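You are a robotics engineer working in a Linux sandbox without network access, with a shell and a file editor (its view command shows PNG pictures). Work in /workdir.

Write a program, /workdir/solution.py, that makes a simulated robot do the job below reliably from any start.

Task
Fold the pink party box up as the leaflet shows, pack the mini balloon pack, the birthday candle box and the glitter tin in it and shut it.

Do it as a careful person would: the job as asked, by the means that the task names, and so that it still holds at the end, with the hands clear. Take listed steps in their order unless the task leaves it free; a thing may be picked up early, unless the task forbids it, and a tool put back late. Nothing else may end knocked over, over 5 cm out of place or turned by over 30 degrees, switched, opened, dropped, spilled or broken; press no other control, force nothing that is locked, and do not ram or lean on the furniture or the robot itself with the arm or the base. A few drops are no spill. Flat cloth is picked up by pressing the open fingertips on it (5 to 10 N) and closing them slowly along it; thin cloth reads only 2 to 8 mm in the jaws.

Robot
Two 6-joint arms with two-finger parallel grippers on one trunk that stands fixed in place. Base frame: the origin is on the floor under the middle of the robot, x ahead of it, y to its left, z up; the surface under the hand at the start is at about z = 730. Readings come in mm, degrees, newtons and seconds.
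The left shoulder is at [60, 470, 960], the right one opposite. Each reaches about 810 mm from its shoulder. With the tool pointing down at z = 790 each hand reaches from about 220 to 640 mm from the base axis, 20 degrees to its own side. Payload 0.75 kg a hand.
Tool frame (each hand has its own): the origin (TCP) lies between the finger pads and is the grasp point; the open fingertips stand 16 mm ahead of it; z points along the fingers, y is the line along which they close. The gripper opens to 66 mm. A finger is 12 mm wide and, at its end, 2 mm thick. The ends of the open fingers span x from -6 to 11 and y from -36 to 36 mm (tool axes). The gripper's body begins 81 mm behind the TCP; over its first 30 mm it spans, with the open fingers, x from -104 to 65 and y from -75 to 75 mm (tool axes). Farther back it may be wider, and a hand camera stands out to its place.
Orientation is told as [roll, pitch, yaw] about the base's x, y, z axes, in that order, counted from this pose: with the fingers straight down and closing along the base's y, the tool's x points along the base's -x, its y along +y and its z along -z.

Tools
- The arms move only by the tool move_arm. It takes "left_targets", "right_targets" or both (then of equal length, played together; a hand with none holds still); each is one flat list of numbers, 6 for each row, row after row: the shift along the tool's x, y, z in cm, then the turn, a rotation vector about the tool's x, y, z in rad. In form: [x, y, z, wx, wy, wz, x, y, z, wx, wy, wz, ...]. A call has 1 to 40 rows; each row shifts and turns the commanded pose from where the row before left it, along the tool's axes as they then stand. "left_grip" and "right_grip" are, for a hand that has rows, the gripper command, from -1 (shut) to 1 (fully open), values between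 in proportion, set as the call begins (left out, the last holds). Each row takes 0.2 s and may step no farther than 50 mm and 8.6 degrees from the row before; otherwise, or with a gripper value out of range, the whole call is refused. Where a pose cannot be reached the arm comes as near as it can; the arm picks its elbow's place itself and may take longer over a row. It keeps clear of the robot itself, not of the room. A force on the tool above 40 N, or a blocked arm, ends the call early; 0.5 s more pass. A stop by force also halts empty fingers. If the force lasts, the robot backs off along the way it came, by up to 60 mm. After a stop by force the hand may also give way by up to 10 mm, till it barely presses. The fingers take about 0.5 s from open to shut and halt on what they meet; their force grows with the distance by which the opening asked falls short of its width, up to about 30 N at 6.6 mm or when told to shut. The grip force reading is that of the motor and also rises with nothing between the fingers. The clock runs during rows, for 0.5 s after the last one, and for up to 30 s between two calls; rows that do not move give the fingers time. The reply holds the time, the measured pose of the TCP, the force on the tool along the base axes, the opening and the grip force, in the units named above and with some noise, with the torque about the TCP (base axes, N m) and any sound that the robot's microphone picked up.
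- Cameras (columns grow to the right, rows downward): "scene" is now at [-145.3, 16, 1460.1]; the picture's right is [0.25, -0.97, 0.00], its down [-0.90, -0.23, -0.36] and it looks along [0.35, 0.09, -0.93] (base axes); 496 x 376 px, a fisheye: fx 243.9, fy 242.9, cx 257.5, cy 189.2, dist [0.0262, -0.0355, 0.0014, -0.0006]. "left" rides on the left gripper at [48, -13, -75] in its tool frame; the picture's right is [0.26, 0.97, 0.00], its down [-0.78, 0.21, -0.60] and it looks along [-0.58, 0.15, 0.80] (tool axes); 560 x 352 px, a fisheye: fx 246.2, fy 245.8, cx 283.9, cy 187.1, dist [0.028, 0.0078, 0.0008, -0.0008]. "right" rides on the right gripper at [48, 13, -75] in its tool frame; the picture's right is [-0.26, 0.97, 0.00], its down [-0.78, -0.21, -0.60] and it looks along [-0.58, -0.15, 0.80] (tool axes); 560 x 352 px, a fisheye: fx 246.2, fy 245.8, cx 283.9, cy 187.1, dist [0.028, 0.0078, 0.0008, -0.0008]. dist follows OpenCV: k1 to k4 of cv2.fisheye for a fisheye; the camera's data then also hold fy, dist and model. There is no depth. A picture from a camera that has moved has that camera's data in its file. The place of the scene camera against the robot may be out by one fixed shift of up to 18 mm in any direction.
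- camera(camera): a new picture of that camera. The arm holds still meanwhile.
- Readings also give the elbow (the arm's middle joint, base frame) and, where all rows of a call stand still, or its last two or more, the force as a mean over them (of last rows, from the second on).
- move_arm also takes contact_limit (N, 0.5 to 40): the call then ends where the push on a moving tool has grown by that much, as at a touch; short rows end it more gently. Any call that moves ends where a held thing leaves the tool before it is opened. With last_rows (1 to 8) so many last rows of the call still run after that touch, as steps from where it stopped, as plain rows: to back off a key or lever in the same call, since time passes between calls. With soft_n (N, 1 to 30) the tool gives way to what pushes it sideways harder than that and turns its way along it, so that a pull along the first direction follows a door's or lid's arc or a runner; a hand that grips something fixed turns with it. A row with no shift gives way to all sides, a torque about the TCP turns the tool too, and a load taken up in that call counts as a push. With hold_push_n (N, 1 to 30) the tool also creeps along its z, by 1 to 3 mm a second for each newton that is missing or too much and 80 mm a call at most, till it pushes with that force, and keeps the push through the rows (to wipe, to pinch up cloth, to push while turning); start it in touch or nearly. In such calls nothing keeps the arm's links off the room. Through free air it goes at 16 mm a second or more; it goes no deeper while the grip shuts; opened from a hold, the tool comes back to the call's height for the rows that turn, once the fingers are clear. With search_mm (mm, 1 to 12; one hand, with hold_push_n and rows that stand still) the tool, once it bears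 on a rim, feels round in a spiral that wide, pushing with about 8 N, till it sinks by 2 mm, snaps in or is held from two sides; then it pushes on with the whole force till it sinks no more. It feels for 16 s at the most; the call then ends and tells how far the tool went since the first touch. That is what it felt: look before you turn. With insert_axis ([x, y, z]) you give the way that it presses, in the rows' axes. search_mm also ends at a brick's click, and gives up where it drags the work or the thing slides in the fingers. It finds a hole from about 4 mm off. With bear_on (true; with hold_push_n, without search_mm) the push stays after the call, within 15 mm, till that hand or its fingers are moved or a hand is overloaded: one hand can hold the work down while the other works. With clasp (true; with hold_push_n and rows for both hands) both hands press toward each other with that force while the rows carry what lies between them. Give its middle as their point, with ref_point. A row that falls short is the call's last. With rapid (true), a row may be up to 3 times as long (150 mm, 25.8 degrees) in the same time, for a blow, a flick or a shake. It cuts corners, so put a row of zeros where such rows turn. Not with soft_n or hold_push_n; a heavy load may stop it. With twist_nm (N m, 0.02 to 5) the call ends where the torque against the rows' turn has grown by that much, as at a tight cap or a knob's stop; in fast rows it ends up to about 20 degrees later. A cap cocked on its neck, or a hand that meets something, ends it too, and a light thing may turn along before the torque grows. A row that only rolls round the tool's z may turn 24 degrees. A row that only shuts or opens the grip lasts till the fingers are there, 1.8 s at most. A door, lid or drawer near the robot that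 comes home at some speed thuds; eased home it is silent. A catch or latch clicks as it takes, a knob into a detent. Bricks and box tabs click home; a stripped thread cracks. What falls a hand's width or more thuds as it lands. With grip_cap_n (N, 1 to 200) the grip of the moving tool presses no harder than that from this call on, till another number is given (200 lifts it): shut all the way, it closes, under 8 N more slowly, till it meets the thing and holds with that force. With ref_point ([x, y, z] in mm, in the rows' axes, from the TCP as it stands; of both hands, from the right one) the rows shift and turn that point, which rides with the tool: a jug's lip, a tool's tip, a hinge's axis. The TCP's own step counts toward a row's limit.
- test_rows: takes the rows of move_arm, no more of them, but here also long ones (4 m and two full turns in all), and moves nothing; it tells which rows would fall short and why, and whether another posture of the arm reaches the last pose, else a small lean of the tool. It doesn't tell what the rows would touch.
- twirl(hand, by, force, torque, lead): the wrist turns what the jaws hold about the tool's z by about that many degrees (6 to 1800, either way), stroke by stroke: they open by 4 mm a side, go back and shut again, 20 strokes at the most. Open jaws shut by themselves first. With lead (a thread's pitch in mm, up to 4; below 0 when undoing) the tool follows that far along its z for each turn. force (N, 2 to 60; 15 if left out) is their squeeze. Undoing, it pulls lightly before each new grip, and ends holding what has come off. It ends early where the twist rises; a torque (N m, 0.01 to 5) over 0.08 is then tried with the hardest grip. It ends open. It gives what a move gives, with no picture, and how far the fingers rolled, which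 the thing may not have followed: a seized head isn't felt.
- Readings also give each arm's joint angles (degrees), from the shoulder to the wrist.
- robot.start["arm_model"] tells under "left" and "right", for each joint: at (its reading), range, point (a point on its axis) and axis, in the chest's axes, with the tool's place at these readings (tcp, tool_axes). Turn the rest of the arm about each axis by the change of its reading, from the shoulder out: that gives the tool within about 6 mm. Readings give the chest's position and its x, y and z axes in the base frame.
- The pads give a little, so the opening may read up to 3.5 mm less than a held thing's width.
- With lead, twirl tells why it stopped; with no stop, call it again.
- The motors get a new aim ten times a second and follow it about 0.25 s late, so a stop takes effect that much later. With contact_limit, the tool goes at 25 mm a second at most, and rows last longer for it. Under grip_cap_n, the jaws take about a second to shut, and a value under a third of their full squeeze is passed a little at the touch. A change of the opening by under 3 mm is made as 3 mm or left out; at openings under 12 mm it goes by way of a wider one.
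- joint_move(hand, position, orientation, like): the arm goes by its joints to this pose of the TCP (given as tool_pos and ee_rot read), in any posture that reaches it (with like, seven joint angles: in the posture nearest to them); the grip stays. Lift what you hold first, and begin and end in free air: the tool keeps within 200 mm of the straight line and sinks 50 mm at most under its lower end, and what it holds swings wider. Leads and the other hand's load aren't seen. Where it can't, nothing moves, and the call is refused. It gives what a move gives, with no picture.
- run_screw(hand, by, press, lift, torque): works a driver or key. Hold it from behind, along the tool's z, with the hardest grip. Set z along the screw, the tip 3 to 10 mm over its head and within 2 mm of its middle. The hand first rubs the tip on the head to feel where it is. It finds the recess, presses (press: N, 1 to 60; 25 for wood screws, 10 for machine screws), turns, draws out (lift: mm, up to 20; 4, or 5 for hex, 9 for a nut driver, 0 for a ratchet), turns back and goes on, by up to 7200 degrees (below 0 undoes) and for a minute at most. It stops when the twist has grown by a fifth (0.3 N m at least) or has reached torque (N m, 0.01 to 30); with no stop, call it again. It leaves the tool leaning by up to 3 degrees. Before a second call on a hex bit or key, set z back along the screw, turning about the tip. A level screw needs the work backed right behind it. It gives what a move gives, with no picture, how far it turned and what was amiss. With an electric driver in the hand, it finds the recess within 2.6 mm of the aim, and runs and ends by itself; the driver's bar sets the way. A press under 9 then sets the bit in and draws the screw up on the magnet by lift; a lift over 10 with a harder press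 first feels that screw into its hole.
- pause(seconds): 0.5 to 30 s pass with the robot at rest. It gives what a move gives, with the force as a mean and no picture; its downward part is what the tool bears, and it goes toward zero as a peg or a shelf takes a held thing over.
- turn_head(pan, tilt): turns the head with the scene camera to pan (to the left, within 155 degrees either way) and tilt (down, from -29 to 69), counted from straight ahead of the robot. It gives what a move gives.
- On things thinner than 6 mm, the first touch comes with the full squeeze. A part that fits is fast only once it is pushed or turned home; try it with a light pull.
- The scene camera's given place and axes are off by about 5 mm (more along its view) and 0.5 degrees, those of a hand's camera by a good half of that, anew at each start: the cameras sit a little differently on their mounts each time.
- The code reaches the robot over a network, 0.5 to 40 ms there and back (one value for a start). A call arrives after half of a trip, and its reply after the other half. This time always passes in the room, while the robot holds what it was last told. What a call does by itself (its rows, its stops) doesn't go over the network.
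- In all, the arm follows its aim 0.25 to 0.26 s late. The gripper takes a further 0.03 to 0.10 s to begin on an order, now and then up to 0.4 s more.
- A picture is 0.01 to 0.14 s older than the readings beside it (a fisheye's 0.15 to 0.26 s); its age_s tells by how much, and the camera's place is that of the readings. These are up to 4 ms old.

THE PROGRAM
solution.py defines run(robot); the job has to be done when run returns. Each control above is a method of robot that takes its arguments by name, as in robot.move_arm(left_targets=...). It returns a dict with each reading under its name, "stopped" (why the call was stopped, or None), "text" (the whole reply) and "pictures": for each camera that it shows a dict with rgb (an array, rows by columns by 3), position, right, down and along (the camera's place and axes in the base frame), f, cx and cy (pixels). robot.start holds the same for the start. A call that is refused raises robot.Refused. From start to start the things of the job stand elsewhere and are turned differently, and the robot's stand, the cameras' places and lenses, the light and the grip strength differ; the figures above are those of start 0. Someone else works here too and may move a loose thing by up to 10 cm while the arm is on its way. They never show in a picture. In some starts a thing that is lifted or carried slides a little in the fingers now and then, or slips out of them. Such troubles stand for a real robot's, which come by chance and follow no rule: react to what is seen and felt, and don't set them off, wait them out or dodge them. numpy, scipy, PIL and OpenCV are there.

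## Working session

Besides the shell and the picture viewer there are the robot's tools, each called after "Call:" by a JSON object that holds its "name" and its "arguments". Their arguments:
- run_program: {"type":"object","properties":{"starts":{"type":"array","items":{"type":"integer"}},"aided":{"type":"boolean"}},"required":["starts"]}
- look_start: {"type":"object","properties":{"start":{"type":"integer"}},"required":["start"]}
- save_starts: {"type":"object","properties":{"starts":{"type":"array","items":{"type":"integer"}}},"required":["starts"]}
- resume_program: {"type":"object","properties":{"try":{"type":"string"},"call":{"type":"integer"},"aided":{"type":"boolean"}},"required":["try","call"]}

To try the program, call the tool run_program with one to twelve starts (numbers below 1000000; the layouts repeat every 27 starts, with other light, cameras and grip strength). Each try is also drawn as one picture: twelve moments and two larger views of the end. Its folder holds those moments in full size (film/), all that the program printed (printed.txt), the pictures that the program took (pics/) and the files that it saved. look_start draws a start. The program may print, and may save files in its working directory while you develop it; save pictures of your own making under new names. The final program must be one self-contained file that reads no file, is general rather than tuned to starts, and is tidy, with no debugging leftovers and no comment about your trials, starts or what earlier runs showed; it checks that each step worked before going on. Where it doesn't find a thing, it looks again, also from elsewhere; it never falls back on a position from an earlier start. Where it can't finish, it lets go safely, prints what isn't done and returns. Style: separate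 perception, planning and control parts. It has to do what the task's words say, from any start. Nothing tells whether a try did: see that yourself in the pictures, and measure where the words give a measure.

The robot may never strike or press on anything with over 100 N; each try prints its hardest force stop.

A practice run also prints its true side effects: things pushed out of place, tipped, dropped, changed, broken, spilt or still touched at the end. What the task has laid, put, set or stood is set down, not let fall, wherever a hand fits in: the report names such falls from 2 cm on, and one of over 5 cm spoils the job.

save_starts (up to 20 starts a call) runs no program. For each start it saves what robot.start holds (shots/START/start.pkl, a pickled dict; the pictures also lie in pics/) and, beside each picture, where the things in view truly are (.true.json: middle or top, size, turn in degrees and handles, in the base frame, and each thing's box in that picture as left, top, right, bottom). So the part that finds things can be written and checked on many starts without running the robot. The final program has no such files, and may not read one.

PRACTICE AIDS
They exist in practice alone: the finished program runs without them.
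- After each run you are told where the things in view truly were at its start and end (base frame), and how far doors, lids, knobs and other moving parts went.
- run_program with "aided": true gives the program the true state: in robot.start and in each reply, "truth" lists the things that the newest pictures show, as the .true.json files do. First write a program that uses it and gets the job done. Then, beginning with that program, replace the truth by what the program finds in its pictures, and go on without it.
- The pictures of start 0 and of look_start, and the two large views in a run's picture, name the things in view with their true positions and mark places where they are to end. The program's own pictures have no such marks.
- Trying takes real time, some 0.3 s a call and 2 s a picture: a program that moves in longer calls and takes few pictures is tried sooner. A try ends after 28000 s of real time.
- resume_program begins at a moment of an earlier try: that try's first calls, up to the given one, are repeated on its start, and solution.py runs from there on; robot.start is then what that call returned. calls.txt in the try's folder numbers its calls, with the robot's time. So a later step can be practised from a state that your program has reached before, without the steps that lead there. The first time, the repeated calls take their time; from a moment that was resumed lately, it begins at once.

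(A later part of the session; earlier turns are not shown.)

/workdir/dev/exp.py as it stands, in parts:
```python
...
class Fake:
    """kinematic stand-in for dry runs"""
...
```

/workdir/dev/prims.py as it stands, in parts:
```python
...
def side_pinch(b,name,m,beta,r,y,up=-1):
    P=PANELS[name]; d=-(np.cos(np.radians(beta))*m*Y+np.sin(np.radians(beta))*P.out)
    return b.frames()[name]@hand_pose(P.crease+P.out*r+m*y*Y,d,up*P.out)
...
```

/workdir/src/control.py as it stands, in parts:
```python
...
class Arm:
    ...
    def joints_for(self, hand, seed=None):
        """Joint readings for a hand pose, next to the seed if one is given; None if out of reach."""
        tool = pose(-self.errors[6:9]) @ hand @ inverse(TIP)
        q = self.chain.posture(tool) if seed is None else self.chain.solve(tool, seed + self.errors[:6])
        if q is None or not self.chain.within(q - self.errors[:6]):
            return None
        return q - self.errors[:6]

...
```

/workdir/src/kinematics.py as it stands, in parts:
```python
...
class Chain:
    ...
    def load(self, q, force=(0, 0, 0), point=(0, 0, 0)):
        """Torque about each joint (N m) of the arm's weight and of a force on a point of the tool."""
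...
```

```bash
cd /workdir; cat dev/prims.py dev/rig.py dev/exp.py dev/clear.py dev/opt.py dry.sh
```

```text
from rig import *
def tips(g,a,name):
    P=PANELS[name]; h=inverse(g.box.frame)@a.hand; t=sorted([apply(h,[1.2,s*a.gap/2,0])-P.crease+1.5*Z for s in(1,-1)],key=lambda p:p@P.out)
    return 'A%.1f/%.1f B%.1f/%.1f F%.0f'%(-t[0]@P.out,t[0][2],t[1]@P.out-P.length,t[1][2],a.force[2])
def lift(g,a,name,along,camera,top=50,cap=13,F=20,length=None,v=True,hold=2,theta=0,err=None,inset=None,steps=None):
    P=PANELS[name]; Lg=length or P.length; B=g.box.frame[:3,:3]; out=B@P.out; th=np.radians(theta)
    inset=inset or max(min(9,(65.3-Lg*np.cos(th))*.55),min(16,60-Lg*np.cos(th))); h=Lg*np.sin(th); W=inset+Lg*np.cos(th)-h*.09
    at=edge_lift(g.box,name,along,camera,inset); H=at(-2.65+(err[2] if err is not None else 0),0,65.3); H=H if err is None else pose([err[0],err[1],0])@H; sA=-np.sign(H[:3,1]@out)
    g.check('lift '+name,a,[at(-2,.5,66),at(top,.5,62)],66)
    g.swing(a,raised(H,45+h),gap=66,grip_cap_n=200); z=g.press(a,H,F)
    p1=tips(g,a,name)
    if v and not g.dry: print('land z%.1f'%z,tips(g,a,name))
    a.aim=a.joints.copy(); a.trim[:]=0; a.push_point=np.array([1.2,sA*32,0])
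    g.move(a,[pose(out*((65.3-W)/2+1))@a.goal],gap=0,grip_cap_n=cap,still=6)
    p2=tips(g,a,name)+' g%.1f'%g.last.get('left_gripper_force',0)
    if v and not g.dry: print('pinch',tips(g,a,name),a.gap)
    if not g.dry: W=a.gap
    H=a.hand; pivot=apply(H,[1.2,sA*W/2,0]); a.aim=a.joints.copy(); a.trim[:]=0
    def at(r): return hinge(pivot,B@P.axis,r)@H@pose([0,sA*inset*(np.cos(th)-np.cos(th+np.radians(r*1.1)))/2,0])
    a.push_point=np.array([1.2,sA*W/2,0])
    if not theta: g.move(a,[at(1.1)],still=1)
    if steps:
        out=[p2+' %.1f'%W]
        for r in steps:
            g.move(a,[at(r)],spin=40,grip_cap_n=max(10,cap-3)); h=inverse(g.box.frame)@a.hand
            out.append('%d: %s Y%.1f gap%.1f a%.0f'%(r,tips(g,a,name),h[1,3],a.gap,g.box.angles[name]))
        print(' | '.join(out)); g.move(a,[at(0)]); g.let_up(a,[raised(a.goal,8),raised(a.goal,30)],gap=66,grip_cap_n=200); return
    g.move(a,[at(r) for r in np.linspace(0,top,int(top/6)+2)[1:]],spin=40,still=hold,grip_cap_n=10)
    if err is not None:
        if not g.dry: print(along,cap,np.round(err,1),p1,'|',p2,'|',g.box.angles[name],round(a.gap-W,1))
        g.move(a,[at(0)]); g.let_up(a,[raised(a.goal,8),raised(a.goal,30)],gap=66,grip_cap_n=200); return
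    if v and not g.dry: print('roll',tips(g,a,name),a.gap,g.box.angles[name])
    g.move(a,[at(r) for r in np.linspace(top,top-18,4)[1:]],spin=40); E=a.goal
    g.let_up(a,[raised(E,6),raised(E,14),raised(E,60)],gap=66,grip_cap_n=200); g.assume(**{name:theta+top-15}); g.show('off',a,name)
    if g.box.angles[name]<8: raise Trouble('lift failed')
def along_flap(b,name,along,r,camera):
    P=PANELS[name]; return b.frames()[name]@hand_pose(P.crease+P.out*r+P.axis*along,-P.out,camera)
def pinch_flap(g,a,name,along,camera,phi=85,gap=60,r=12):
    b=g.box; P=PANELS[name]; e=edge_point(b,name,along); d=turn(P.axis,phi)@P.out
    c=P.crease+P.axis*along; c=c+P.out*max(0,(e-c)@P.out+3-gap/2)
    H=b.frame@hand_pose(c+d*r,-d,camera)
    g.check('pf',a,[H],gap)
    g.swing(a,raised(H,70),gap=gap); g.move(a,[H]); g.show('by',a,name)
    g.move(a,[raised(H,1)],gap=0,grip_cap_n=200,still=3); g.show('pinch',a,name); H=raised(H,1)
    c=apply(b.frame,c); ax=b.frame[:3,:3]@P.axis
    return lambda t: hinge(c,ax,t-phi)@H
def sweep(g,a,name,along,camera,states,gap,preload=4,names=(),n=4):
    out=PANELS[name].out; P=[]
    e=edge_point(g.box,name,along)[2]-5
    def at(p): return g.box.frame@hand_pose(p-out*gap/2,-Z,camera)
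    p0=edge_point(g.box,name,along)-e*Z
    for b in states: P.append(at(edge_point(b,name,along)-e*Z-preload*out))
    g.check('sweep '+name,a,P,gap,states)
    g.swing(a,at(p0+8*out+70*Z),gap=gap); g.glide(a,at(p0+8*out)); g.show('by',a,*names)
    for i in range(0,len(P),n): g.move(a,P[i:i+n],speed=70); g.show('sw',a,*names)
    return P[-1]
def hold(g,a,H):
    g.check('hold',a,[H],0); g.swing(a,raised(H,120),gap=0); z=g.press(a,raised(H,4),14); g.show('hold%.1f'%z,a)
def shift(g,a,v,**k): g.let_up(a,[pose(g.box.frame[:3,:3]@np.array(v,float))@a.goal],**k)
def drag(g,a,v):
    H=g.box.frame@hand_pose([40,0,3],-Z,-Y); g.swing(a,raised(H,50),gap=66); g.press(a,H,8)
    g.move(a,[pose(np.r_[v,0])@a.goal],speed=50); g.let_up(a,[raised(a.hand,50)]); g.assume(g.box.place+np.r_[v,0]); g.show('drag',a)

def wait(g,s): g.take(g.robot.pause(seconds=s))
def side_pinch(b,name,m,beta,r,y,up=-1):
    P=PANELS[name]; d=-(np.cos(np.radians(beta))*m*Y+np.sin(np.radians(beta))*P.out)
    return b.frames()[name]@hand_pose(P.crease+P.out*r+m*y*Y,d,up*P.out)
def env(a,q,gap):
    W=clear.cloud(a,q,gap); h=W[:,2]-730
    st=np.hypot(np.maximum(490+.3*h-W[:,0],0),np.maximum(350-W[:,1],0)).min()
    pl=np.hypot(np.maximum(W[:,0]-177,0),np.maximum(W[:,2]-837,0)).min()
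    bo=np.hypot(np.maximum(W[:,1]-8,0),np.maximum(W[:,2]-756,0)).min()
    return 'stand %.0f plat %.0f board %.0f'%(st,pl,bo)
def tow(g,a,place):
    g.move(a,[Box(*place).frame@inverse(g.box.frame)@a.goal],speed=70,spin=20); g.assume(place)
def prop(b,ph,beta,r,y,under,gap=66):
    bb=b.folded({'back wall':ph}); H=side_pinch(bb,'back wall',1,beta,r,y,1); n=bb.frames()['back wall'][:3,2]
    return pose(n*(gap/2-1.5-under))@H
def back_wall(g,a,places,top=136,hold=8):
    n='back wall'; b=g.box; rest=b.angles[n]
    if rest<28: return
    def at(ph,place): return side_pinch(Box(*place,{n:ph}),n,1,41,45,73,1)
    H=prop(b,rest+2,41,45,73,7); d=b.frames()[n][:3,:3]@np.array([np.sin(np.radians(41)),np.cos(np.radians(41)),0])
    g.check('entry',a,[pose(d*k)@H for k in(0,20,40,60,80)],66)
    g.swing(a,raised(pose(d*85)@H,60),gap=66); g.move(a,[pose(d*85)@H]); g.glide(a,H,away=d*9); g.show('in',a,n)
    g.move(a,[at(46,b.place)],speed=40,gap=0,still=3,grip_cap_n=200); g.show('pinched',a,n,'left back ear','left lid wing','lid')
    if not g.dry and not .5<a.gap<6: return
    p0=b.place
    def place(ph): return p0+(np.array(places)-p0)*np.clip((ph-46)/75,0,1)
    for seg in((46,70),(70,95),(95,120),(120,top)):
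        g.move(a,[at(p,place(p)) for p in np.linspace(*seg,5)[1:]],spin=25); g.show('%d'%seg[1],a,n,'left back ear','left lid wing','lid')
    wait(g,hold); g.show('held',a,n,'lid')
    g.move(a,[at(p,places) for p in np.linspace(top,86,8)[1:]],spin=25); E=a.goal
    g.move(a,[E,E,backed(E,70)],gap=50); g.assume(places,**{n:82}); g.show('off',a,n,'left back ear','left lid wing','lid')
import sys; sys.path[:0]=['/workdir/dev','/workdir/src']
from exp import Logged,CAL,Fake,shots,readlog
from control import *
from plan import *
import clear
def short(n): return ''.join(w[0] for w in n.split()) if ' ' in n else n
class Rig(Body):
    """start-9 calibration + true state"""
    def __init__(s,robot,resumed=False):
        s.dry=isinstance(robot,Fake); s.T={}; s.last={}; super().__init__(Logged(robot))
        for a in(s.left,s.right): a.errors=np.array(CAL[a.side],float)
        s.box=None; s.truth(robot.start)
    def take(s,o):
        super().take(o); s.truth(o); s.last=o
        if o.get('stopped'): print('STOP',o['stopped'][:110])
        t=o.get('text','')
        for w in('click','thud','crack','out of reach'):
            if w in t: print('HEARD',t[max(0,t.find(w)-40):t.find(w)+130].replace('\n',' '))
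        return o
    def truth(s,o):
        if 'truth' not in o or (s.dry and s.box): return
        t=o['truth']; t=t['things'] if isinstance(t,dict) else t
        s.T={x['name'].replace('pink party ','').replace('box ',''):x for x in t}
        ang=dict(s.box.angles) if s.box else {}; ang.update({n:x['now'] for n,x in s.T.items() if n in PANELS})
        p=s.T['box']['centre'][:2]+[s.T['box']['yaw']+90] if 'box' in s.T else s.box.place
        N=[n for n in s.T if n in PANELS and 'ear' not in n and 'wing' not in n]
        def res(x):
            F=Box(*x,ang).frames(); return np.concatenate([(apply(F[n],PANELS[n].crease)-s.T[n]['pivot'])[:2] for n in N]+[(x-p)*[1,1,.5]])
        s.box=Box(*least_squares(res,np.array(p,float)).x,ang)
    def press(s,a,c,f,point=(0,0,0)):
        if not s.dry: return super().press(a,c,f,point)
        s.move(a,[c]); return 0
    def glide(s,a,t,away=9*Z,**k):
        return s.move(a,[t],**k) if s.dry else super().glide(a,t,away,**k)
    def shot(s,cam):
        o=s.robot.camera(camera=cam); s.truth(o); A={a.side:a for a in(s.left,s.right)}
        s.robot.note('shot',cam=cam,hands={n:a.hand for n,a in A.items()},cams={n:a.camera_at(a.joints) for n,a in A.items()},gaps={n:a.gap for n,a in A.items()},joints={n:a.joints for n,a in A.items()},box=(s.box.place,s.box.angles))
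    def show(s,lab,a,*names):
        if s.dry: return
        B=s.box.frame; h=inverse(B)@a.hand; f=lambda v,p=1:'['+' '.join('%.*f'%(p,x) for x in v)+']'
        print(lab,f(h[:3,3]),'e',f(B[:3,:3].T@(a.hand-a.goal)[:3,3]),'g%.0f'%a.gap,'F',f(B[:3,:3].T@a.force,0),' '.join('%s=%.0f%s'%(short(n),s.box.angles[n],'' if n in s.T else '?') for n in names),f(s.box.place,0),'t%s'%s.T.get('box',{}).get('tilt'))
    def assume(s,place=None,**k):
        if s.dry: s.box=Box(*(s.box.place if place is None else place),{**s.box.angles,**{n.replace('_',' '):v for n,v in k.items()}})
    def check(s,lab,a,poses,gap,boxes=None,lim=8):
        if not s.dry: return
        out={}; o=s.right if a is s.left else s.left; d=1e9; Q=[]
        for i,h in enumerate(poses):
            for k,v in clear.clearance(boxes[i] if boxes else s.box,h,gap,lim).items(): out[k]=min(v,out.get(k,99))
            q=a.joints_for(h)
            if q is None: print('  NO IK',i); continue
            Q.append(q); d=min(d,clear.between(a,q,gap,o,o.aim,o.gap))
        print(lab,clear.fmt(out),'| arms %.0f'%d,'| q',np.min(Q,0).round(),np.max(Q,0).round())
"""development helpers: calibrated rig for start 9"""
import sys; sys.path[:0]=['/workdir/dev','/workdir/src']
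from base import Logged, readlog
from control import *
np.set_printoptions(suppress=True,linewidth=200,precision=1)
CAL={'left':[.38,.06,.22,-.58,1.5,3.23,7.33,.96,1.16,-2.33,1.37,3.64,.24,-.03,-.03],'right':[-.3,-.38,.25,.75,-.84,2.5,-4.68,-1.68,.61,-.48,1.21,-1.64,-.3,0,0]}
class Rig:
    def __init__(s,robot):
        s.robot=robot=Logged(robot); s.arms={}
        for side in('left','right'):
            a=s.arms[side]=Arm(robot.start,side); a.errors=np.array(CAL[side],float)
        s.L,s.R=s.arms['left'],s.arms['right']; s.T={}; s.take(robot.start)
    def sync(s,a):
        p=a.reading[:3,3]+[0,0,3]; r=to_rpy(a.reading[:3,:3]); o=s.robot.joint_move(hand=a.side,position=p.tolist(),orientation=r.tolist()); s.take(o); a.resync(); a.command=pose(p,from_rpy(r))
    def take(s,o):
        if 'left_tool_pos' in o:
            for a in s.arms.values(): a.read(o)
        if 'truth' in o:
            t=o['truth']; t=t['things'] if isinstance(t,dict) else t
            s.T={x['name'].replace('pink party ','').replace('box ',''):x for x in t}
    def move(s,paths,grip={},speed=100,spin=35,still=0,**k):
        """paths: arm -> list of poses"""
        Q={}
        n=max(len(p) for p in paths.values()); cur={a:a.goal for a in paths}; q={a:a.aim for a in paths}
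        for a in paths: Q[a]=[]
        for i in range(n):
            m=1
            for a,p in paths.items():
                d,an=gap_between(cur[a],p[min(i,len(p)-1)]); m=max(m,int(np.ceil(max(d/speed,an/spin)/ROW_TIME)))
            for a,p in paths.items():
                t=p[min(i,len(p)-1)]
                for j in range(1,m+1):
                    q[a]=a.joints_for(blend(cur[a],t,j/m),q[a])
                    if q[a] is None: raise Trouble('reach %s %d %s'%(a.side,i,t))
                    Q[a].append(q[a])
                cur[a]=t
        for a in Q: Q[a]+=[Q[a][-1]]*still
        N=len(next(iter(Q.values())))
        for i in range(0,N,40):
            args=dict(k)
            for a in Q:
                args[a.side+'_targets']=[float(x) for qq in Q[a][i:i+40] for x in a.drive(qq)]
                if a in grip: args[a.side+'_grip']=float(np.clip(grip[a]/33-1,-1,1))
            o=s.robot.move_arm(**args); s.take(o)
            if o['stopped']:
                print('STOP',o['stopped'][:150])
                for a in Q: a.resync()
                return o
        return o
    def go(s,a,*poses,grip=None,**k): return s.move({a:list(poses)},{} if grip is None else {a:grip},**k)
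    def shot(s,cam):
        o=s.robot.camera(camera=cam); s.take(o)
        s.robot.note('shot',cam=cam,hands={n:a.hand for n,a in s.arms.items()},cams={n:a.camera_at(a.joints) for n,a in s.arms.items()},gaps={n:a.gap for n,a in s.arms.items()})
        return o['pictures'][cam]
def down(p,yaw=0,tilt=0,toward=0):
    """hand pose: fingers down, turned by yaw, then leaned so that the fingers point toward that heading"""
    return pose(p,turn(turn(Z,toward+90)@X,-tilt)@turn(Z,yaw)@FINGERS_DOWN)
def jump(g,a,hand,like=None):
    t=pose(-a.errors[6:9])@hand@inverse(TIP); q=a.chain.solve(t,(a.aim if like is None else np.array(like,float)))-a.errors[:6]; c=a.chain.forward(q-SAG*a.chain.load(q))
    o=g.robot.joint_move(hand=a.side,position=c[:3,3].tolist(),orientation=to_rpy(c[:3,:3]).tolist(),like=np.insert(q,2,0).tolist()); g.take(o); a.resync(); a.command=c; a.aim=q
    return q
class Fake:
    """kinematic stand-in for dry runs"""
    Refused=Exception
    def __init__(s,n=9):
        import pickle,json
        s.start=pickle.load(open('/workdir/shots/%d/start.pkl'%n,'rb')); s.o=dict(s.start,text=''); s.C={k:Chain(s.start,k) for k in('left','right')}
        T={t['name']:t for c in('scene','left','right') for t in json.load(open('/workdir/shots/%d/pics/000_%s.true.json'%(n,c)))['things']}; s.start['truth']=s.o['truth']=list(T.values())
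        s.q={k:c.home.copy() for k,c in s.C.items()}; s.cmd={k:c.forward(c.home) for k,c in s.C.items()}; s.qs={k:[] for k in s.C}
    def upd(s,k):
        q=s.C[k].solve(s.cmd[k],s.q[k]); s.q[k]=s.q[k] if q is None else q; q=s.q[k]+SAG*s.C[k].load(s.q[k]); t=s.C[k].forward(q); s.qs[k].append(q)
        s.o[k+'_tool_pos']=t[:3,3].tolist(); s.o[k+'_ee_rot']=to_rpy(t[:3,:3]).tolist(); s.o[k+'_joint angles']=np.insert(q,2,0).tolist()
    def move_arm(s,**a):
        for k in s.C:
            for r in np.reshape(a.get(k+'_targets',[]),(-1,6)):
                assert np.linalg.norm(r[:3])<=5*(3 if a.get('rapid') else 1) and np.degrees(np.linalg.norm(r[3:]))<=8.6*(3 if a.get('rapid') else 1),r
                s.cmd[k]=s.cmd[k]@pose(r[:3]*10,from_rotvec(np.degrees(r[3:]))); s.upd(k)
            if k+'_grip' in a: s.o[k+'_finger_gap']=(a[k+'_grip']+1)*33
        return dict(s.o)
    def joint_move(s,hand,position,orientation,like=None):
        s.cmd[hand]=pose(position,from_rpy(orientation))
        if like: s.q[hand]=np.array(like)[JOINTS]
        s.upd(hand); return dict(s.o)
    def camera(s,camera): return dict(s.o)
    def pause(s,seconds): return dict(s.o)
    def turn_head(s,**k): return dict(s.o)
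def shots(run):
    out=[]
    for n,tag,name,k,o in readlog(run):
        if name=='camera': pic=o['pictures'][k['camera']]; last=o; num=n
        if name=='note:shot':
            c=dict(pic)
            if k['cam'] in k['cams']:
                t=k['cams'][k['cam']]; c['position']=t[:3,3]; c['right'],c['down'],c['along']=t[:3,:3].T
            c.update(k,truth=last.get('truth'),num=num,tag=tag); out.append(c)
    return out
def boxframe(g):
    t=g.T['box']; return pose(t['centre'][:2]+[730],turn(Z,t['yaw']+90))
def show(g,B,a,lab,*names):
    h=inverse(B)@a.hand; t=g.T.get('box',{})
    print(lab,'tip',h[:3,3],'gap',a.gap,'F',B[:3,:3].T@a.force,'|',' '.join('%s=%s'%(n,g.T[n]['now'] if n in g.T else '?') for n in names),'|',t.get('centre'),t.get('yaw'),t.get('tilt'))
"""clearance model (development only)"""
import sys; sys.path[:0]=['/workdir/dev','/workdir/src']
from box import *
from scipy.spatial import cKDTree
def loft(secs,d):
    """secs: (z,x0,x1,y0,y1) -> surface points"""
    P=[]
    for a,b in zip(secs,secs[1:]):
        for f in np.linspace(0,1,int(abs(a[0]-b[0])/d)+2):
            z,x0,x1,y0,y1=np.array(a)*(1-f)+np.array(b)*f
            xs=np.linspace(x0,x1,int((x1-x0)/d)+2); ys=np.linspace(y0,y1,int((y1-y0)/d)+2)
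            cap=(f==0 and a is secs[0]) or (f==1 and b is secs[-1])
            P+=[(x,y,z) for x in xs for y in ys if cap or x in(x0,x1) or y in(y0,y1)]
    return np.array(P)
FING=loft([(0,-3.5,6,0,2),(-20,-11,11,1.7,10),(-40,-18.5,17,3.5,17),(-60,-26,22,5,24),(-72,-32,25,6,28),(-88,-30,24,6,28)],3)
BODY={'rail':loft([(-88,-24,15,-76,76),(-116,-24,15,-76,76)],6),'cam':loft([(-95,15,63,-25,25),(-118,15,63,-25,25)],6),
      'motor':loft([(-110,-40,25,-20,20),(-160,-40,25,-25,25),(-245,-32,32,-32,32)],8),'d405':loft([(-113,-105,-75,-24,24),(-145,-120,-40,-24,24),(-163,-100,-40,-24,24)],7)}
def parts(gap):
    return {'f+':FING+[0,gap/2,0],'f-':(FING+[0,gap/2,0])*[1,-1,1],**BODY}
def sd2(poly,p):
    a=poly; b=np.roll(poly,-1,0); e=b-a; w=p[:,None]-a; t=np.clip((w*e).sum(2)/(e*e).sum(1),0,1); d=np.linalg.norm(w-t[...,None]*e,axis=2).min(1)
    c=((a[:,1]>p[:,None,1])!=(b[:,1]>p[:,None,1]))&(p[:,None,0]<e[:,0]*(p[:,None,1]-a[:,1])/(e[:,1]+1e-9)+a[:,0])
    return np.where(c.sum(1)%2,-d,d)
def clearance(box,hand,gap,lim=8,skip=()):
    out={}; F=box.frames() if box else {}
    for pn,P in parts(gap).items():
        W=apply(hand,P)
        out[pn,'table']=W[:,2].min()-TABLE
        out[pn,'platform']=np.hypot(np.maximum(W[:,0]-177,0),np.maximum(W[:,2]-837,0)).min()-8
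        for n,f in F.items():
            q=apply(inverse(f),W); dz=abs(q[:,2]-1.5)-1.5; o=PANELS[n].outline; m=(dz<lim)&(q[:,:2]>o.min(0)-lim).all(1)&(q[:,:2]<o.max(0)+lim).all(1)
            if not m.any(): continue
            d=sd2(o,q[m,:2]); dz=dz[m]
            out[pn,n]=np.where(d<0,np.where(dz<-1,d,dz),np.hypot(d,np.maximum(dz,0))).min()
    return {k:v for k,v in out.items() if v<lim and k[1] not in skip}
def cloud(arm,q,gap):
    h=arm.hand_at(q); _,p,_=arm.chain.links(q); P=[apply(h,x[::2]) for x in parts(gap).values()]
    S=np.array([[1,0,0],[-1,0,0],[0,1,0],[0,-1,0],[0,0,1],[0,0,-1]])*32
    for a,b in((p[4],p[2]),):
        for f in np.linspace(0,1,12): P.append(a+f*(b-a)+S)
    return np.vstack(P)
def between(a,qa,ga,b,qb,gb): return cKDTree(cloud(a,qa,ga)).query(cloud(b,qb,gb))[0].min()
def fmt(c): return ' '.join('%s/%s:%.0f'%(a,''.join(w[0] for w in b.split()) if ' ' in b else b,v) for (a,b),v in sorted(c.items(),key=lambda kv:kv[1]))
from prims import *
def envd(a,q,gap):
    return [float(x) for x in env(a,q,gap).split()[1::2]]
def holder_pose(b,x,y,tilt,az,up,z=3):
    d=-(np.sin(np.radians(tilt))*(turn(Z,az)@X)+np.cos(np.radians(tilt))*Z)
    return b.frame@hand_pose([x,y,z],d,up*Z)
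def score(a,H,gap,boxes,others=(),skip=('floor','table'),lim=20):
    q=a.joints_for(H)
    if q is None: return None
    c={}
    for b in boxes:
        for k,v in clear.clearance(b,H,gap,lim).items():
            if k[0][0]=='f' and k[1] in skip: continue
            c[k]=min(v,c.get(k,99))
    d=min([clear.between(a,q,gap,o,qo,go) for o,qo,go in others]+[200])
    return min(list(c.values())+[lim]),c,d,q,envd(a,q,gap)
#!/bin/bash
mkdir -p /tmp/dry; cd /tmp/dry; python3 -c "
import sys; sys.path.insert(0,'/workdir/dev')
import exp,runpy
f=exp.Fake(${1:-9}); runpy.run_path('/workdir/solution.py')['run'](f)
for k,q in f.qs.items():
    if q: print(k,exp.np.min(q,0),exp.np.max(q,0),'max step',abs(exp.np.diff(q,axis=0)).max(0) if len(q)>1 else '')
"
```

```bash
cd /workdir; cat dev/flat.py dev/cal3.py dev/cam.py dev/base.py dev/tips.py; ls runs | tail; cat runs/038_start9/printed.txt | tail -40; ls runs/038_start9 runs/038_start9/film
```

```text
import sys;sys.path.insert(0,'/workdir/dev')
from cam import *; from base import *; from rect import rect
from scipy.optimize import least_squares
from scipy.ndimage import map_coordinates
OUT=[(-106.3,0),(-106.3,80),(-104.5,80),(-104,100),(-90,125),(-58,125),(-54.5,121),(-54,125),(-53,125),(-53,138.3),(-49.5,138.3),(-46,197),(46,197),(49.5,138.3),(53,138.3),(53,125),(58,125),(90,125),(104,100),(104.5,76),(109,74),(114,86),(123,96),(136,107),(152,117),(184,117),(198,72),(206,72),(206,67),(236,67),(249,61),(254.7,48),(254.7,0)]
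HALF=[(-106.3,14,-106.3,76),(-104.5,84,-104.2,97),(-101.5,104.5,-92,121.5),(-87,125,-61,125),(-53,128,-53,136),(-49,148,-46.3,193),(-42,197,-12,197),(12,197,42,197),(46.3,193,49,148),(53,136,53,128),(61,125,87,125),(92,121.5,101.5,104.5),(104.2,97,104.4,90),(124,97,136,107),(137,108,149,115.3),(156,117,181,117),(185.3,113,197,76),(211,67,234,67),(254.7,44,254.7,1)]
def pts(H):
    P=[];N=[];I=[]
    for k,(x0,y0,x1,y1) in enumerate(H):
        n=max(2,int(np.hypot(x1-x0,y1-y0)/3)); t=np.linspace(0,1,n)[:,None]
        p=np.array([x0,y0])*(1-t)+np.array([x1,y1])*t; d=np.array([x1-x0,y1-y0]);d=d/np.linalg.norm(d); nn=np.array([-d[1],d[0]])
        for m in(1,-1):
            P.append(p*[1,m]);N.append(np.tile(nn*[1,m],(n,1)));I+= [k]*n
    P=np.vstack(P);N=np.vstack(N)
    return np.c_[P,np.full(len(P),3.)],np.c_[N,np.zeros(len(N))],np.array(I)
def pinkness(rgb):
    f=rgb.astype(np.float32)+1; s=f.sum(2)
    return (f[...,2]-f[...,1])/s, (f[...,0]-f[...,1])/s, s/3
def coarse(c,cen,yaw):
    s=0.25; im=rect(c,cen,yaw,s=s,X=(-200,340),Y=(-280,280)); b,r,v=pinkness(im)
    ev=np.where(v<65,0,np.where((b>-0.02)&(r>0.06),1,-1)).astype(np.float32); best=(-1e9,)
    poly=np.array(OUT+[(x,-y) for x,y in OUT[::-1]])
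    for a in range(-8,9,2):
        p=poly@Rz(a)[:2,:2].T; t=np.zeros((int(440*s),int(460*s)),np.uint8)
        cv2.fillPoly(t,[np.int32(np.c_[230-p[:,1],290-p[:,0]]*s*16)],1,shift=4)
        m=cv2.matchTemplate(ev,t.astype(np.float32),cv2.TM_CCORR); _,mx,_,loc=cv2.minMaxLoc(m)
        if mx>best[0]: best=(mx,a,50-loc[1]/s,50-loc[0]/s)
    return best[1:]
def fit(c,Rb,tb,H=HALF,its=(14,9,6,4,3,2,2)):
    P,N,I=pts(H); b,r,v=pinkness(c['rgb']); b=cv2.GaussianBlur(b,(0,0),0.7)
    a,dx,dy=coarse(c,tb,np.degrees(np.arctan2(Rb[1,0],Rb[0,0])))
    R=axes(c)@Rb@Rz(a); t=axes(c)@(tb+Rb@[dx,dy,0]-c['position'])
    for w in its:
        uv=projc(c,P@R.T+t); n=projc(c,(P+N*0.5)@R.T+t)-uv; sc=np.linalg.norm(n,axis=1)*2
        tg=projc(c,(P+np.cross(N,[0,0,1])*0.5)@R.T+t)-uv; nn=np.c_[-tg[:,1],tg[:,0]]; nn/=np.linalg.norm(nn,axis=1)[:,None]; sc=(nn*n).sum(1)*2; n=nn*np.sign(sc)[:,None]; sc=abs(sc)
        s=np.arange(-w-3,w+3.01,0.5); q=uv[:,None]+n[:,None]*s[None,:,None]
        g=lambda im:map_coordinates(im,[q[...,1],q[...,0]],order=1,cval=0)
        B=g(b);V=g(v);Rr=g(r)
        d=B[:,:-12]-B[:,12:]; ok=(np.minimum(V[:,:-12],V[:,12:])>60)&(Rr[:,:-12]>0.05)&(Rr[:,12:]>0.02)
        gr=B[:,4:-8]-B[:,8:-4]
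        sco=np.where(ok&(d>0.05),gr,0); j=sco.argmax(1); good=(sco.max(1)>0.02)&(j>0)&(j<sco.shape[1]-1)
        j=np.clip(j,1,sco.shape[1]-2); a=np.arange(len(j)); y0,y1,y2=gr[a,j-1],gr[a,j],gr[a,j+1]
        off=s[6:-6][j]+0.5*np.clip(0.5*(y0-y2)/(y0-2*y1+y2-1e-9),-1,1); tgt=uv+n*off[:,None]
        if good.sum()<60: return None
        def res(x):
            Rn=Ro.from_rotvec(x[:3]).as_matrix()@R
            return ((projc(c,P[good]@Rn.T+t+x[3:])-tgt[good])*n[good]).sum(1)
        sol=least_squares(res,np.zeros(6),loss='cauchy',f_scale=max(0.5,w/5),x_scale=[.01]*3+[1]*3)
        R=Ro.from_rotvec(sol.x[:3]).as_matrix()@R; t=t+sol.x[3:]
    e=res(np.zeros(6))
    c2=dict(c); A=R@Rb.T; c2['right'],c2['down'],c2['along']=A; c2['position']=tb-A.T@t
    facing=((Rb.T@(c2['position']-tb)-P)*N).sum(1)/np.linalg.norm(Rb.T@(c2['position']-tb)-P,axis=1)
    return dict(c=c2,e=e,P=P[good],N=N[good],n=n[good],tgt=tgt[good],I=I[good],sc=sc[good],facing=facing[good])
def things(o):
    t=o['truth']; t=t['things'] if isinstance(t,dict) else t
    return {x['name']:x for x in t}
if __name__=='__main__':
  for run in sys.argv[1:]:
    log=readlog(run); t=things(log[0][4])['pink party box']; Rb=Rz(t['yaw']+90);tb=np.array(t['centre'][:2]+[730.]); out=[]
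    for n,tag,name,k,o in log:
        if name=='move_arm': last=o
        if name=='note:cmd': cmd=k
        if name=='camera':
            c=o['pictures'][k['camera']]; r=fit(c,Rb,tb)
            if r is None: continue
            r.update(side=k['camera'],last=last,c0={a:b for a,b in c.items() if a!='rgb'},cmd=cmd,num=n); r['c'].pop('rgb'); out.append(r)
    pickle.dump((log[0][4],Rb,tb,out),open(run+'/fits.pkl','wb'))
    print(len(out),np.round([np.median(abs(r['e'])) for r in out],1),[len(r['e']) for r in out])
    I,e,f=[np.concatenate([r[k] for r in out]) for k in('I','e','facing')]; sc=np.concatenate([r['sc'] for r in out])
    print([round(float(np.median((-e/sc)[I==k])),2) for k in range(len(HALF))])
    print([round(float(np.median((-e/sc)[(f>a)&(f<a+.3)])),2) for a in np.arange(-.9,.9,.3)])
import sys;sys.path.insert(0,'/workdir/dev')
from cal1 import *
from cal2 import info
from scipy.sparse import lil_matrix
sets=[prep(rn,s) for rn in ['runs/006_start9','runs/006_start13'] for s in('left','right')]
H=np.array(HALF,float); nS=len(H)
def nominal(side):
    m=1 if side=='left' else -1
    al=np.array([-0.58,0.15*m,0.8]); ri=np.array([0.26*m,0.97,0]); return np.array([48,-13*m,-75.])
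for K,D,Rc,pc,tb in sets:
    print(np.round(Rc.T,4).tolist())
    for r in D:
        r['Rb']=None
runs=[pickle.load(open(rn+'/fits.pkl','rb'))[1] for rn in ['runs/006_start9','runs/006_start13']]
for K,D,Rc,pc,tb in sets:
    for r in D:
        h=H[r['I']]; a=np.c_[r['P'][:,0],abs(r['P'][:,1])]; r['f']=np.linalg.norm(a-h[:,:2],axis=1)/np.linalg.norm(h[:,2:]-h[:,:2],axis=1)
def res(x,split=False):
    seg=x[:2*nS].reshape(-1,2); k=x[2*nS:2*nS+2]; o=[]
    for i,(K,D,Rc,pc,tb) in enumerate(sets):
        y=x[2*nS+2+i*17:][:17]; Rb=Rz(y[15])@runs[i//2]; pc=nominal(D[0]['side']); oo=[]
        for r in D:
            p,R=K.fk(r['q']+y[:6]); p=p+y[12:15]; pp=p+R@(pc+y[6:9]); RR=R@Ro.from_rotvec(np.radians(y[9:12])).as_matrix()@Rc
            s=slice(None,None,2); I=r['I'][s]; f=r['f'][s]
            W=(r['P'][s]+r['N'][s]*(seg[I,0]*(1-f)+seg[I,1]*f+k[0]/r['sc'][s]+k[1]*np.maximum(r['facing'][s],0))[:,None])@Rb.T+tb
            c=dict(r['c0']); c['f']=c['f']*(1+y[16]/100); c['fy']=c['fy']*(1+y[16]/100)
            oo.append(((projc(c,(W-pp)@RR)-r['tgt'][s])*r['n'][s]).sum(1))
        if split: print(np.median(abs(np.concatenate(oo))).round(3),y)
        o+=oo+[y/np.array([5]*6+[4]*3+[.5]*3+[10]*3+[.3,1])]
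    return np.concatenate(o+[seg.ravel()/3])
s=least_squares(res,np.zeros(2*nS+2+17*4),max_nfev=5,x_scale="jac")
s=least_squares(res,s.x,loss='soft_l1',f_scale=0.4,max_nfev=60,x_scale="jac")
res(s.x,True); print(s.x[2*nS:2*nS+2]); seg=s.x[:2*nS].reshape(-1,2)
d=H[:,2:]-H[:,:2]; d/=np.linalg.norm(d,axis=1)[:,None]; n=np.c_[-d[:,1],d[:,0]]
print(np.round(H+np.c_[n*seg[:,:1],n*seg[:,1:]],1).tolist())
import numpy as np, json, cv2
def load(path):
    c=json.load(open(path[:-4]+'.json')); c['rgb']=cv2.imread(path)[:,:,::-1].copy(); return c
def axes(c): return np.array([c['right'],c['down'],c['along']],float)
def projc(c,q):
    r=np.hypot(q[...,0],q[...,1])+1e-9; th=np.arctan2(r,q[...,2]); k=c['dist']; t2=th*th
    d=th*(1+t2*(k[0]+t2*(k[1]+t2*(k[2]+t2*k[3]))))
    return np.stack([c['cx']+c['f']*d*q[...,0]/r,c['cy']+c['fy']*d*q[...,1]/r],-1)
def proj(c,P): return projc(c,(np.asarray(P,float)-c['position'])@axes(c).T)
def rayc(c,uv):
    uv=np.asarray(uv,float); x=(uv[...,0]-c['cx'])/c['f']; y=(uv[...,1]-c['cy'])/c['fy']; d=np.hypot(x,y)+1e-9; k=c['dist']; th=d.copy()
    for i in range(10):
        t2=th*th; th=d/(1+t2*(k[0]+t2*(k[1]+t2*(k[2]+t2*k[3]))))
    return np.stack([np.sin(th)*x/d,np.sin(th)*y/d,np.cos(th)],-1)
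def ray(c,uv): return rayc(c,uv)@axes(c)
def onz(c,uv,z):
    d=ray(c,uv); p=np.array(c['position']); return p+d*((z-p[2])/d[...,2])[...,None]
import numpy as np, pickle
from scipy.spatial.transform import Rotation as Ro
R0=np.diag([-1.,1,-1])
def rot(rpy): return Ro.from_euler('xyz',rpy,degrees=True).as_matrix()@R0
def rpy(R): return Ro.from_matrix(R@R0).as_euler('xyz',degrees=True)
def Rx(a): return Ro.from_euler('x',a,degrees=True).as_matrix()
def Ry(a): return Ro.from_euler('y',a,degrees=True).as_matrix()
def Rz(a): return Ro.from_euler('z',a,degrees=True).as_matrix()
class Logged:
    """Wraps the robot, keeps every call and reply in log.pkl"""
    def __init__(s,robot):
        s._r=robot; s.start=robot.start; s.Refused=robot.Refused; s.f=open('log.pkl','wb'); s.tag=''; s.n=0
        s._put('start',{},robot.start)
    def _put(s,name,k,o):
        o=dict(o)
        pickle.dump((s.n,s.tag,name,k,o),s.f); s.f.flush(); s.n+=1
    def note(s,name,**k):
        pickle.dump((s.n-1,s.tag,'note:'+name,k,{}),s.f); s.f.flush()
    def __getattr__(s,name):
        def call(**k):
            o=getattr(s._r,name)(**k); s._put(name,k,o); return o
        return call
def readlog(path):
    out=[]
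    with open(path+'/log.pkl','rb') as f:
        while True:
            try: out.append(pickle.load(f))
            except EOFError: return out
class Arm:
    def __init__(s,robot,side):
        s.r=robot;s.side=side
        s.p=np.array(robot.start[side+'_tool_pos'],float); s.R=rot(robot.start[side+'_ee_rot'])
    def go(s,p,R=None,step=30,still=0,**k):
        p=np.array(p,float); R=s.R if R is None else R
        rv=Ro.from_matrix(s.R.T@R).as_rotvec()
        n=int(max(1,np.ceil(np.linalg.norm(p-s.p)/step),np.ceil(np.linalg.norm(rv)/0.14)))
        rows=[];Rc=s.R.copy()
        for i in range(n):
            rows+=list(Rc.T@(p-s.p)/n/10)+list(rv/n)
            Rc=Rc@Ro.from_rotvec(rv/n).as_matrix()
        rows+=[0]*6*still
        if 'grip' in k: k[s.side+'_grip']=k.pop('grip')
        o=s.r.move_arm(**{s.side+'_targets':[float(x) for x in rows]},**k)
        s.p=p;s.R=R
        s.r.note('cmd',side=s.side,p=p,R=R)
        return o
import sys; sys.path.insert(0,'/workdir/dev')
from rig import *
np.set_printoptions(suppress=True,precision=1,linewidth=250)
def dump(run,a,b,side='left',names=('front wall',)):
    log=readlog('runs/'+run); g=Rig.__new__(Rig); g.dry=False; g.box=None; A=Arm(log[0][4],side); A.errors=np.array(CAL[side])
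    for n,tag,name,k,o in log:
        g.truth(o)
        if a<=n<=b and 'left_tool_pos' in o:
            A.read(o); h=inverse(g.box.frame)@A.hand; t=[apply(h,[1.2,s*A.gap/2,0]) for s in(1,-1)]
            print(n,t[0],t[1],'xz%.1f'%np.degrees(h[2,0]),'g',A.gap,o[side+'_gripper_force'],'F',A.force.round(),[g.box.angles[x] for x in names],g.box.place)
if __name__=='__main__':
    dump(sys.argv[1],int(sys.argv[2]),int(sys.argv[3]),*(sys.argv[4:5]),**({'names':sys.argv[5:]} if sys.argv[5:] else {}))
029_start9
030_start9
031_start9
032_start9
033_start9
034_start9
035_start9
036_start9
037_start9
038_start9
land z-0.2 A10.0/2.8 B0.7/-0.2 F23
pinch A6.2/2.7 B-2.7/-0.2 F24 58.5
roll A1.4/11.2 B-56.3/11.2 F4 0.0 3.4
off [74.0 92.7 76.7] e [1.3 3.5 -2.1] g66 F [1 1 -6] bw=4 [353 206 23] t0
Traceback (most recent call last):
  File "solution.py", line 5, in run
    lift(g,L,'back wall',-90,Y,top=56,length=51,inset=10,hold=35); g.assume(**{'back wall':32}); g.show('',L,n,'left back ear','lid')
    ~~~~^^^^^^^^^^^^^^^^^^^^^^^^^^^^^^^^^^^^^^^^^^^^^^^^^^^^^^^^^
  File "/workdir/dev/prims.py", line 35, in lift
    if g.box.angles[name]<8: raise Trouble('lift failed')
                             ^^^^^^^^^^^^^^^^^^^^^^^^^^^^
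geom.Trouble: lift failed
runs/038_start9:
calls.txt
film
film.png
log.pkl
pics
printed.txt
solution.py

runs/038_start9/film:
00_45s.png
01_45s.png
02_47s.png
03_47s.png
04_53s.png
05_53s.png
06_64s.png
07_64s.png
08_69s.png
09_69s.png
10_69s.png
11_69s.png
```

View /workdir/start0/pics/000_scene.png

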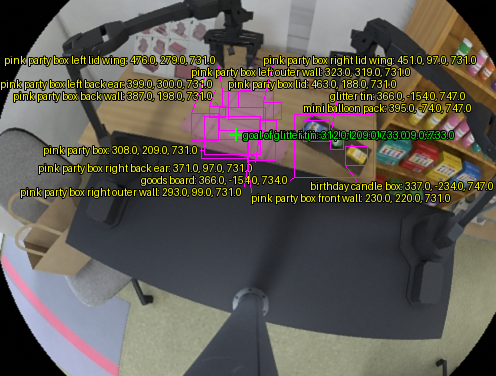

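View /workdir/runs/038_start9/film.png

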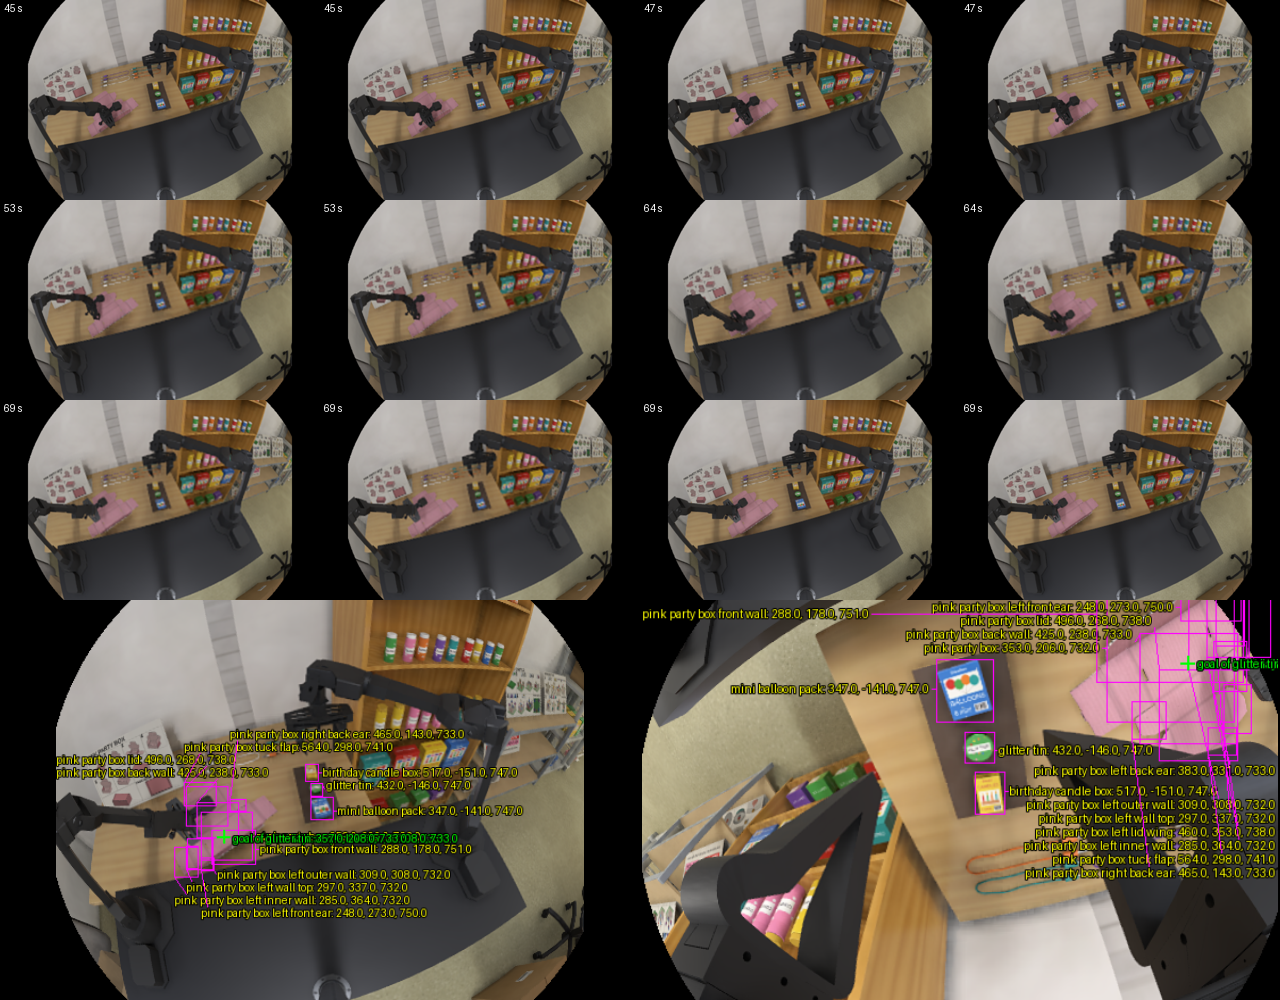

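```bash
cd /workdir; ls v | head -80; python3 - <<'E'
import json
d=json.load(open('shots/9/pics/000_left.true.json'))
for t in d['things']: print(t)
E
```

```text
a.png
all.png
mosaic.npy
s0_left.png
s0_right.png
s0_scene.png
{'name': 'pink party box', 'centre': [358.0, 220.0, 731.0], 'size': [166.0, 103.0, 3.0], 'yaw': -92.0, 'tilt': 0, 'foot_top_z': [730.0, 733.0], 'box': [208, -11, 371, 106]}
{'name': 'mini balloon pack', 'centre': [347.0, -141.0, 747.0], 'size': [56.0, 72.0, 16.0], 'yaw': 90.0, 'tilt': 0, 'foot_top_z': [739.0, 755.0], 'box': [11, -46, 89, 51]}
{'name': 'pink party box inside', 'top': [362.0, 220.0, 733.0], 'size': [122.0, 76.0], 'yaw': -92.0}
{'name': 'birthday candle box', 'centre': [517.0, -151.0, 747.0], 'size': [40.0, 68.0, 16.0], 'yaw': 83.0, 'tilt': 0, 'foot_top_z': [739.0, 755.0], 'box': [22, 81, 60, 139]}
{'name': 'glitter tin', 'centre': [432.0, -146.0, 747.0], 'size': [44.0, 44.0, 17.0], 'yaw': 86.0, 'tilt': 0, 'foot_top_z': [739.0, 756.0], 'box': [20, 36, 59, 83]}
{'name': 'pink party box back wall', 'centre': [437.0, 218.0, 731.0], 'moves': 'turns', 'axis': [-0.03, -1.0, 0.0], 'pivot': [410.0, 219.0, 731.0], 'now': -0.0, 'shut_open': [90.0, 0.0], 'box': [202, 65, 331, 140]}
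{'name': 'pink party box right back ear', 'centre': [433.0, 116.0, 731.0], 'handles': [[429.0, 99.0, 731.0]], 'moves': 'turns', 'axis': [-1.0, 0.03, 0.0], 'pivot': [436.0, 138.0, 731.0], 'now': 0.0, 'shut_open': [90.0, 0.0], 'box': [172, 59, 214, 107]}
{'name': 'pink party box front wall', 'centre': [280.0, 222.0, 731.0], 'moves': 'turns', 'axis': [0.03, 1.0, 0.0], 'pivot': [307.0, 222.0, 731.0], 'now': 0.0, 'shut_open': [90.0, 0.0], 'box': [232, -52, 384, 36]}
{'name': 'pink party box right outer wall', 'centre': [355.0, 109.0, 731.0], 'moves': 'turns', 'axis': [-1.0, 0.03, 0.0], 'pivot': [356.0, 137.0, 731.0], 'now': -0.0, 'shut_open': [90.0, 0.0], 'box': [169, -28, 236, 71]}
{'name': 'pink party box left back ear', 'centre': [439.0, 320.0, 731.0], 'handles': [[436.0, 337.0, 731.0]], 'moves': 'turns', 'axis': [1.0, -0.03, 0.0], 'pivot': [440.0, 298.0, 731.0], 'now': 0.0, 'shut_open': [90.0, 0.0], 'box': [315, 105, 358, 142]}
{'name': 'pink party box left outer wall', 'centre': [362.0, 331.0, 731.0], 'moves': 'turns', 'axis': [1.0, -0.03, 0.0], 'pivot': [361.0, 303.0, 731.0], 'now': -0.0, 'shut_open': [90.0, 0.0], 'box': [328, 31, 406, 122]}
{'name': 'pink party box lid', 'centre': [515.0, 215.0, 731.0], 'moves': 'turns', 'axis': [-0.03, -1.0, 0.0], 'pivot': [465.0, 217.0, 731.0], 'now': -0.0, 'shut_open': [90.0, 0.0], 'box': [198, 106, 310, 191]}
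{'name': 'pink party box right wall top', 'centre': [354.0, 78.0, 731.0], 'moves': 'turns', 'axis': [-1.0, 0.03, 0.0], 'pivot': [354.0, 82.0, 731.0], 'now': -0.0, 'shut_open': [90.0, 0.0], 'box': [167, -21, 191, 55]}
{'name': 'pink party box right front ear', 'centre': [278.0, 120.0, 731.0], 'handles': [[281.0, 103.0, 731.0]], 'moves': 'turns', 'axis': [-1.0, 0.03, 0.0], 'pivot': [276.0, 143.0, 731.0], 'now': -0.0, 'shut_open': [90.0, 0.0], 'box': [198, -56, 252, -10]}
{'name': 'pink party box left wall top', 'centre': [362.0, 362.0, 731.0], 'moves': 'turns', 'axis': [1.0, -0.03, 0.0], 'pivot': [362.0, 358.0, 731.0], 'now': -0.0, 'shut_open': [90.0, 0.0], 'box': [361, 50, 408, 120]}
{'name': 'pink party box right lid wing', 'centre': [513.0, 124.0, 731.0], 'handles': [[523.0, 105.0, 731.0]], 'moves': 'turns', 'axis': [-1.0, 0.03, 0.0], 'pivot': [511.0, 144.0, 731.0], 'now': 0.0, 'shut_open': [90.0, 0.0], 'box': [186, 108, 210, 164]}
```

```bash
cd /workdir
cat > dev/t14.py <<'E'
import sys; sys.path.insert(0,'/workdir/dev')
from opt import *
import itertools
g=Rig(Fake(9)); L,R=g.left,g.right
def path(a,poses):
    q=a.joints_for(poses[0])
    if q is None: return None
    Q=[q]
    for p in poses[1:]:
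        q=a.joints_for(p,q)
        if q is None: return None
        Q.append(q)
    return np.array(Q)
for arm,m in((L,1),(R,-1)):
  res=[]
  for cx,cy,yaw,beta,up in itertools.product((340,380,420),(205,240),(-30,-15,0,15,25),(35,42),(1,-1)):
    P=[side_pinch(Box(cx,cy,yaw,{'back wall':p}),'back wall',m,beta,42,70,up) for p in np.arange(45,141,4)]
    Q=path(arm,P)
    if Q is None: continue
    res.append((abs(Q[:,4]).min().round(),cx,cy,yaw,beta,up,Q.min(0).round(),Q.max(0).round()))
  res.sort(key=lambda r:-r[0]); print(arm.side,len(res))
  for r in res[:10]: print(*r)
E
python3 dev/t14.py
```

```text
left 39
60.0 380 240 -15 35 1 [ -5.  40.  60.  48.  60. -43.] [  3.  66. 124.  93. 100.  88.]
59.0 340 240 -15 35 1 [ -6.  37.  75.  48.  59. -51.] [  4.  60. 132.  95.  94.  81.]
58.0 380 205 -15 35 1 [  1.  40.  58.  51.  58. -43.] [  7.  67. 124.  99.  99.  91.]
57.0 340 205 -15 35 1 [  1.  37.  74.  51.  57. -51.] [  8.  60. 133. 102.  93.  84.]
55.0 380 240 0 35 1 [ -4.  35.  82.  54.  55. -56.] [ -2.  57. 138. 114.  87.  83.]
55.0 420 240 0 35 1 [ -4.  38.  68.  54.  55. -49.] [ -2.  63. 130. 111.  92.  89.]
54.0 340 240 0 35 1 [ -5.  33.  94.  54.  54. -64.] [ -3.  52. 145. 116.  83.  77.]
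53.0 340 205 0 35 1 [  2.  33.  94.  58.  53. -63.] [  5.  52. 145. 125.  81.  78.]
53.0 380 205 0 35 1 [  2.  35.  82.  57.  53. -56.] [  4.  57. 138. 122.  85.  84.]
53.0 380 240 -15 42 1 [ -3.  35.  56.  43.  53. -47.] [  5.  67. 129. 101. 102.  90.]
right 2
7.0 380 205 -30 42 -1 [ 47.  53.  61. -89.   7. -66.] [76. 65. 72. 88. 43. 61.]
4.0 340 205 -30 42 -1 [ 50.  50.  65. -88.   4. -78.] [80. 63. 79. 97. 46. 69.]
```

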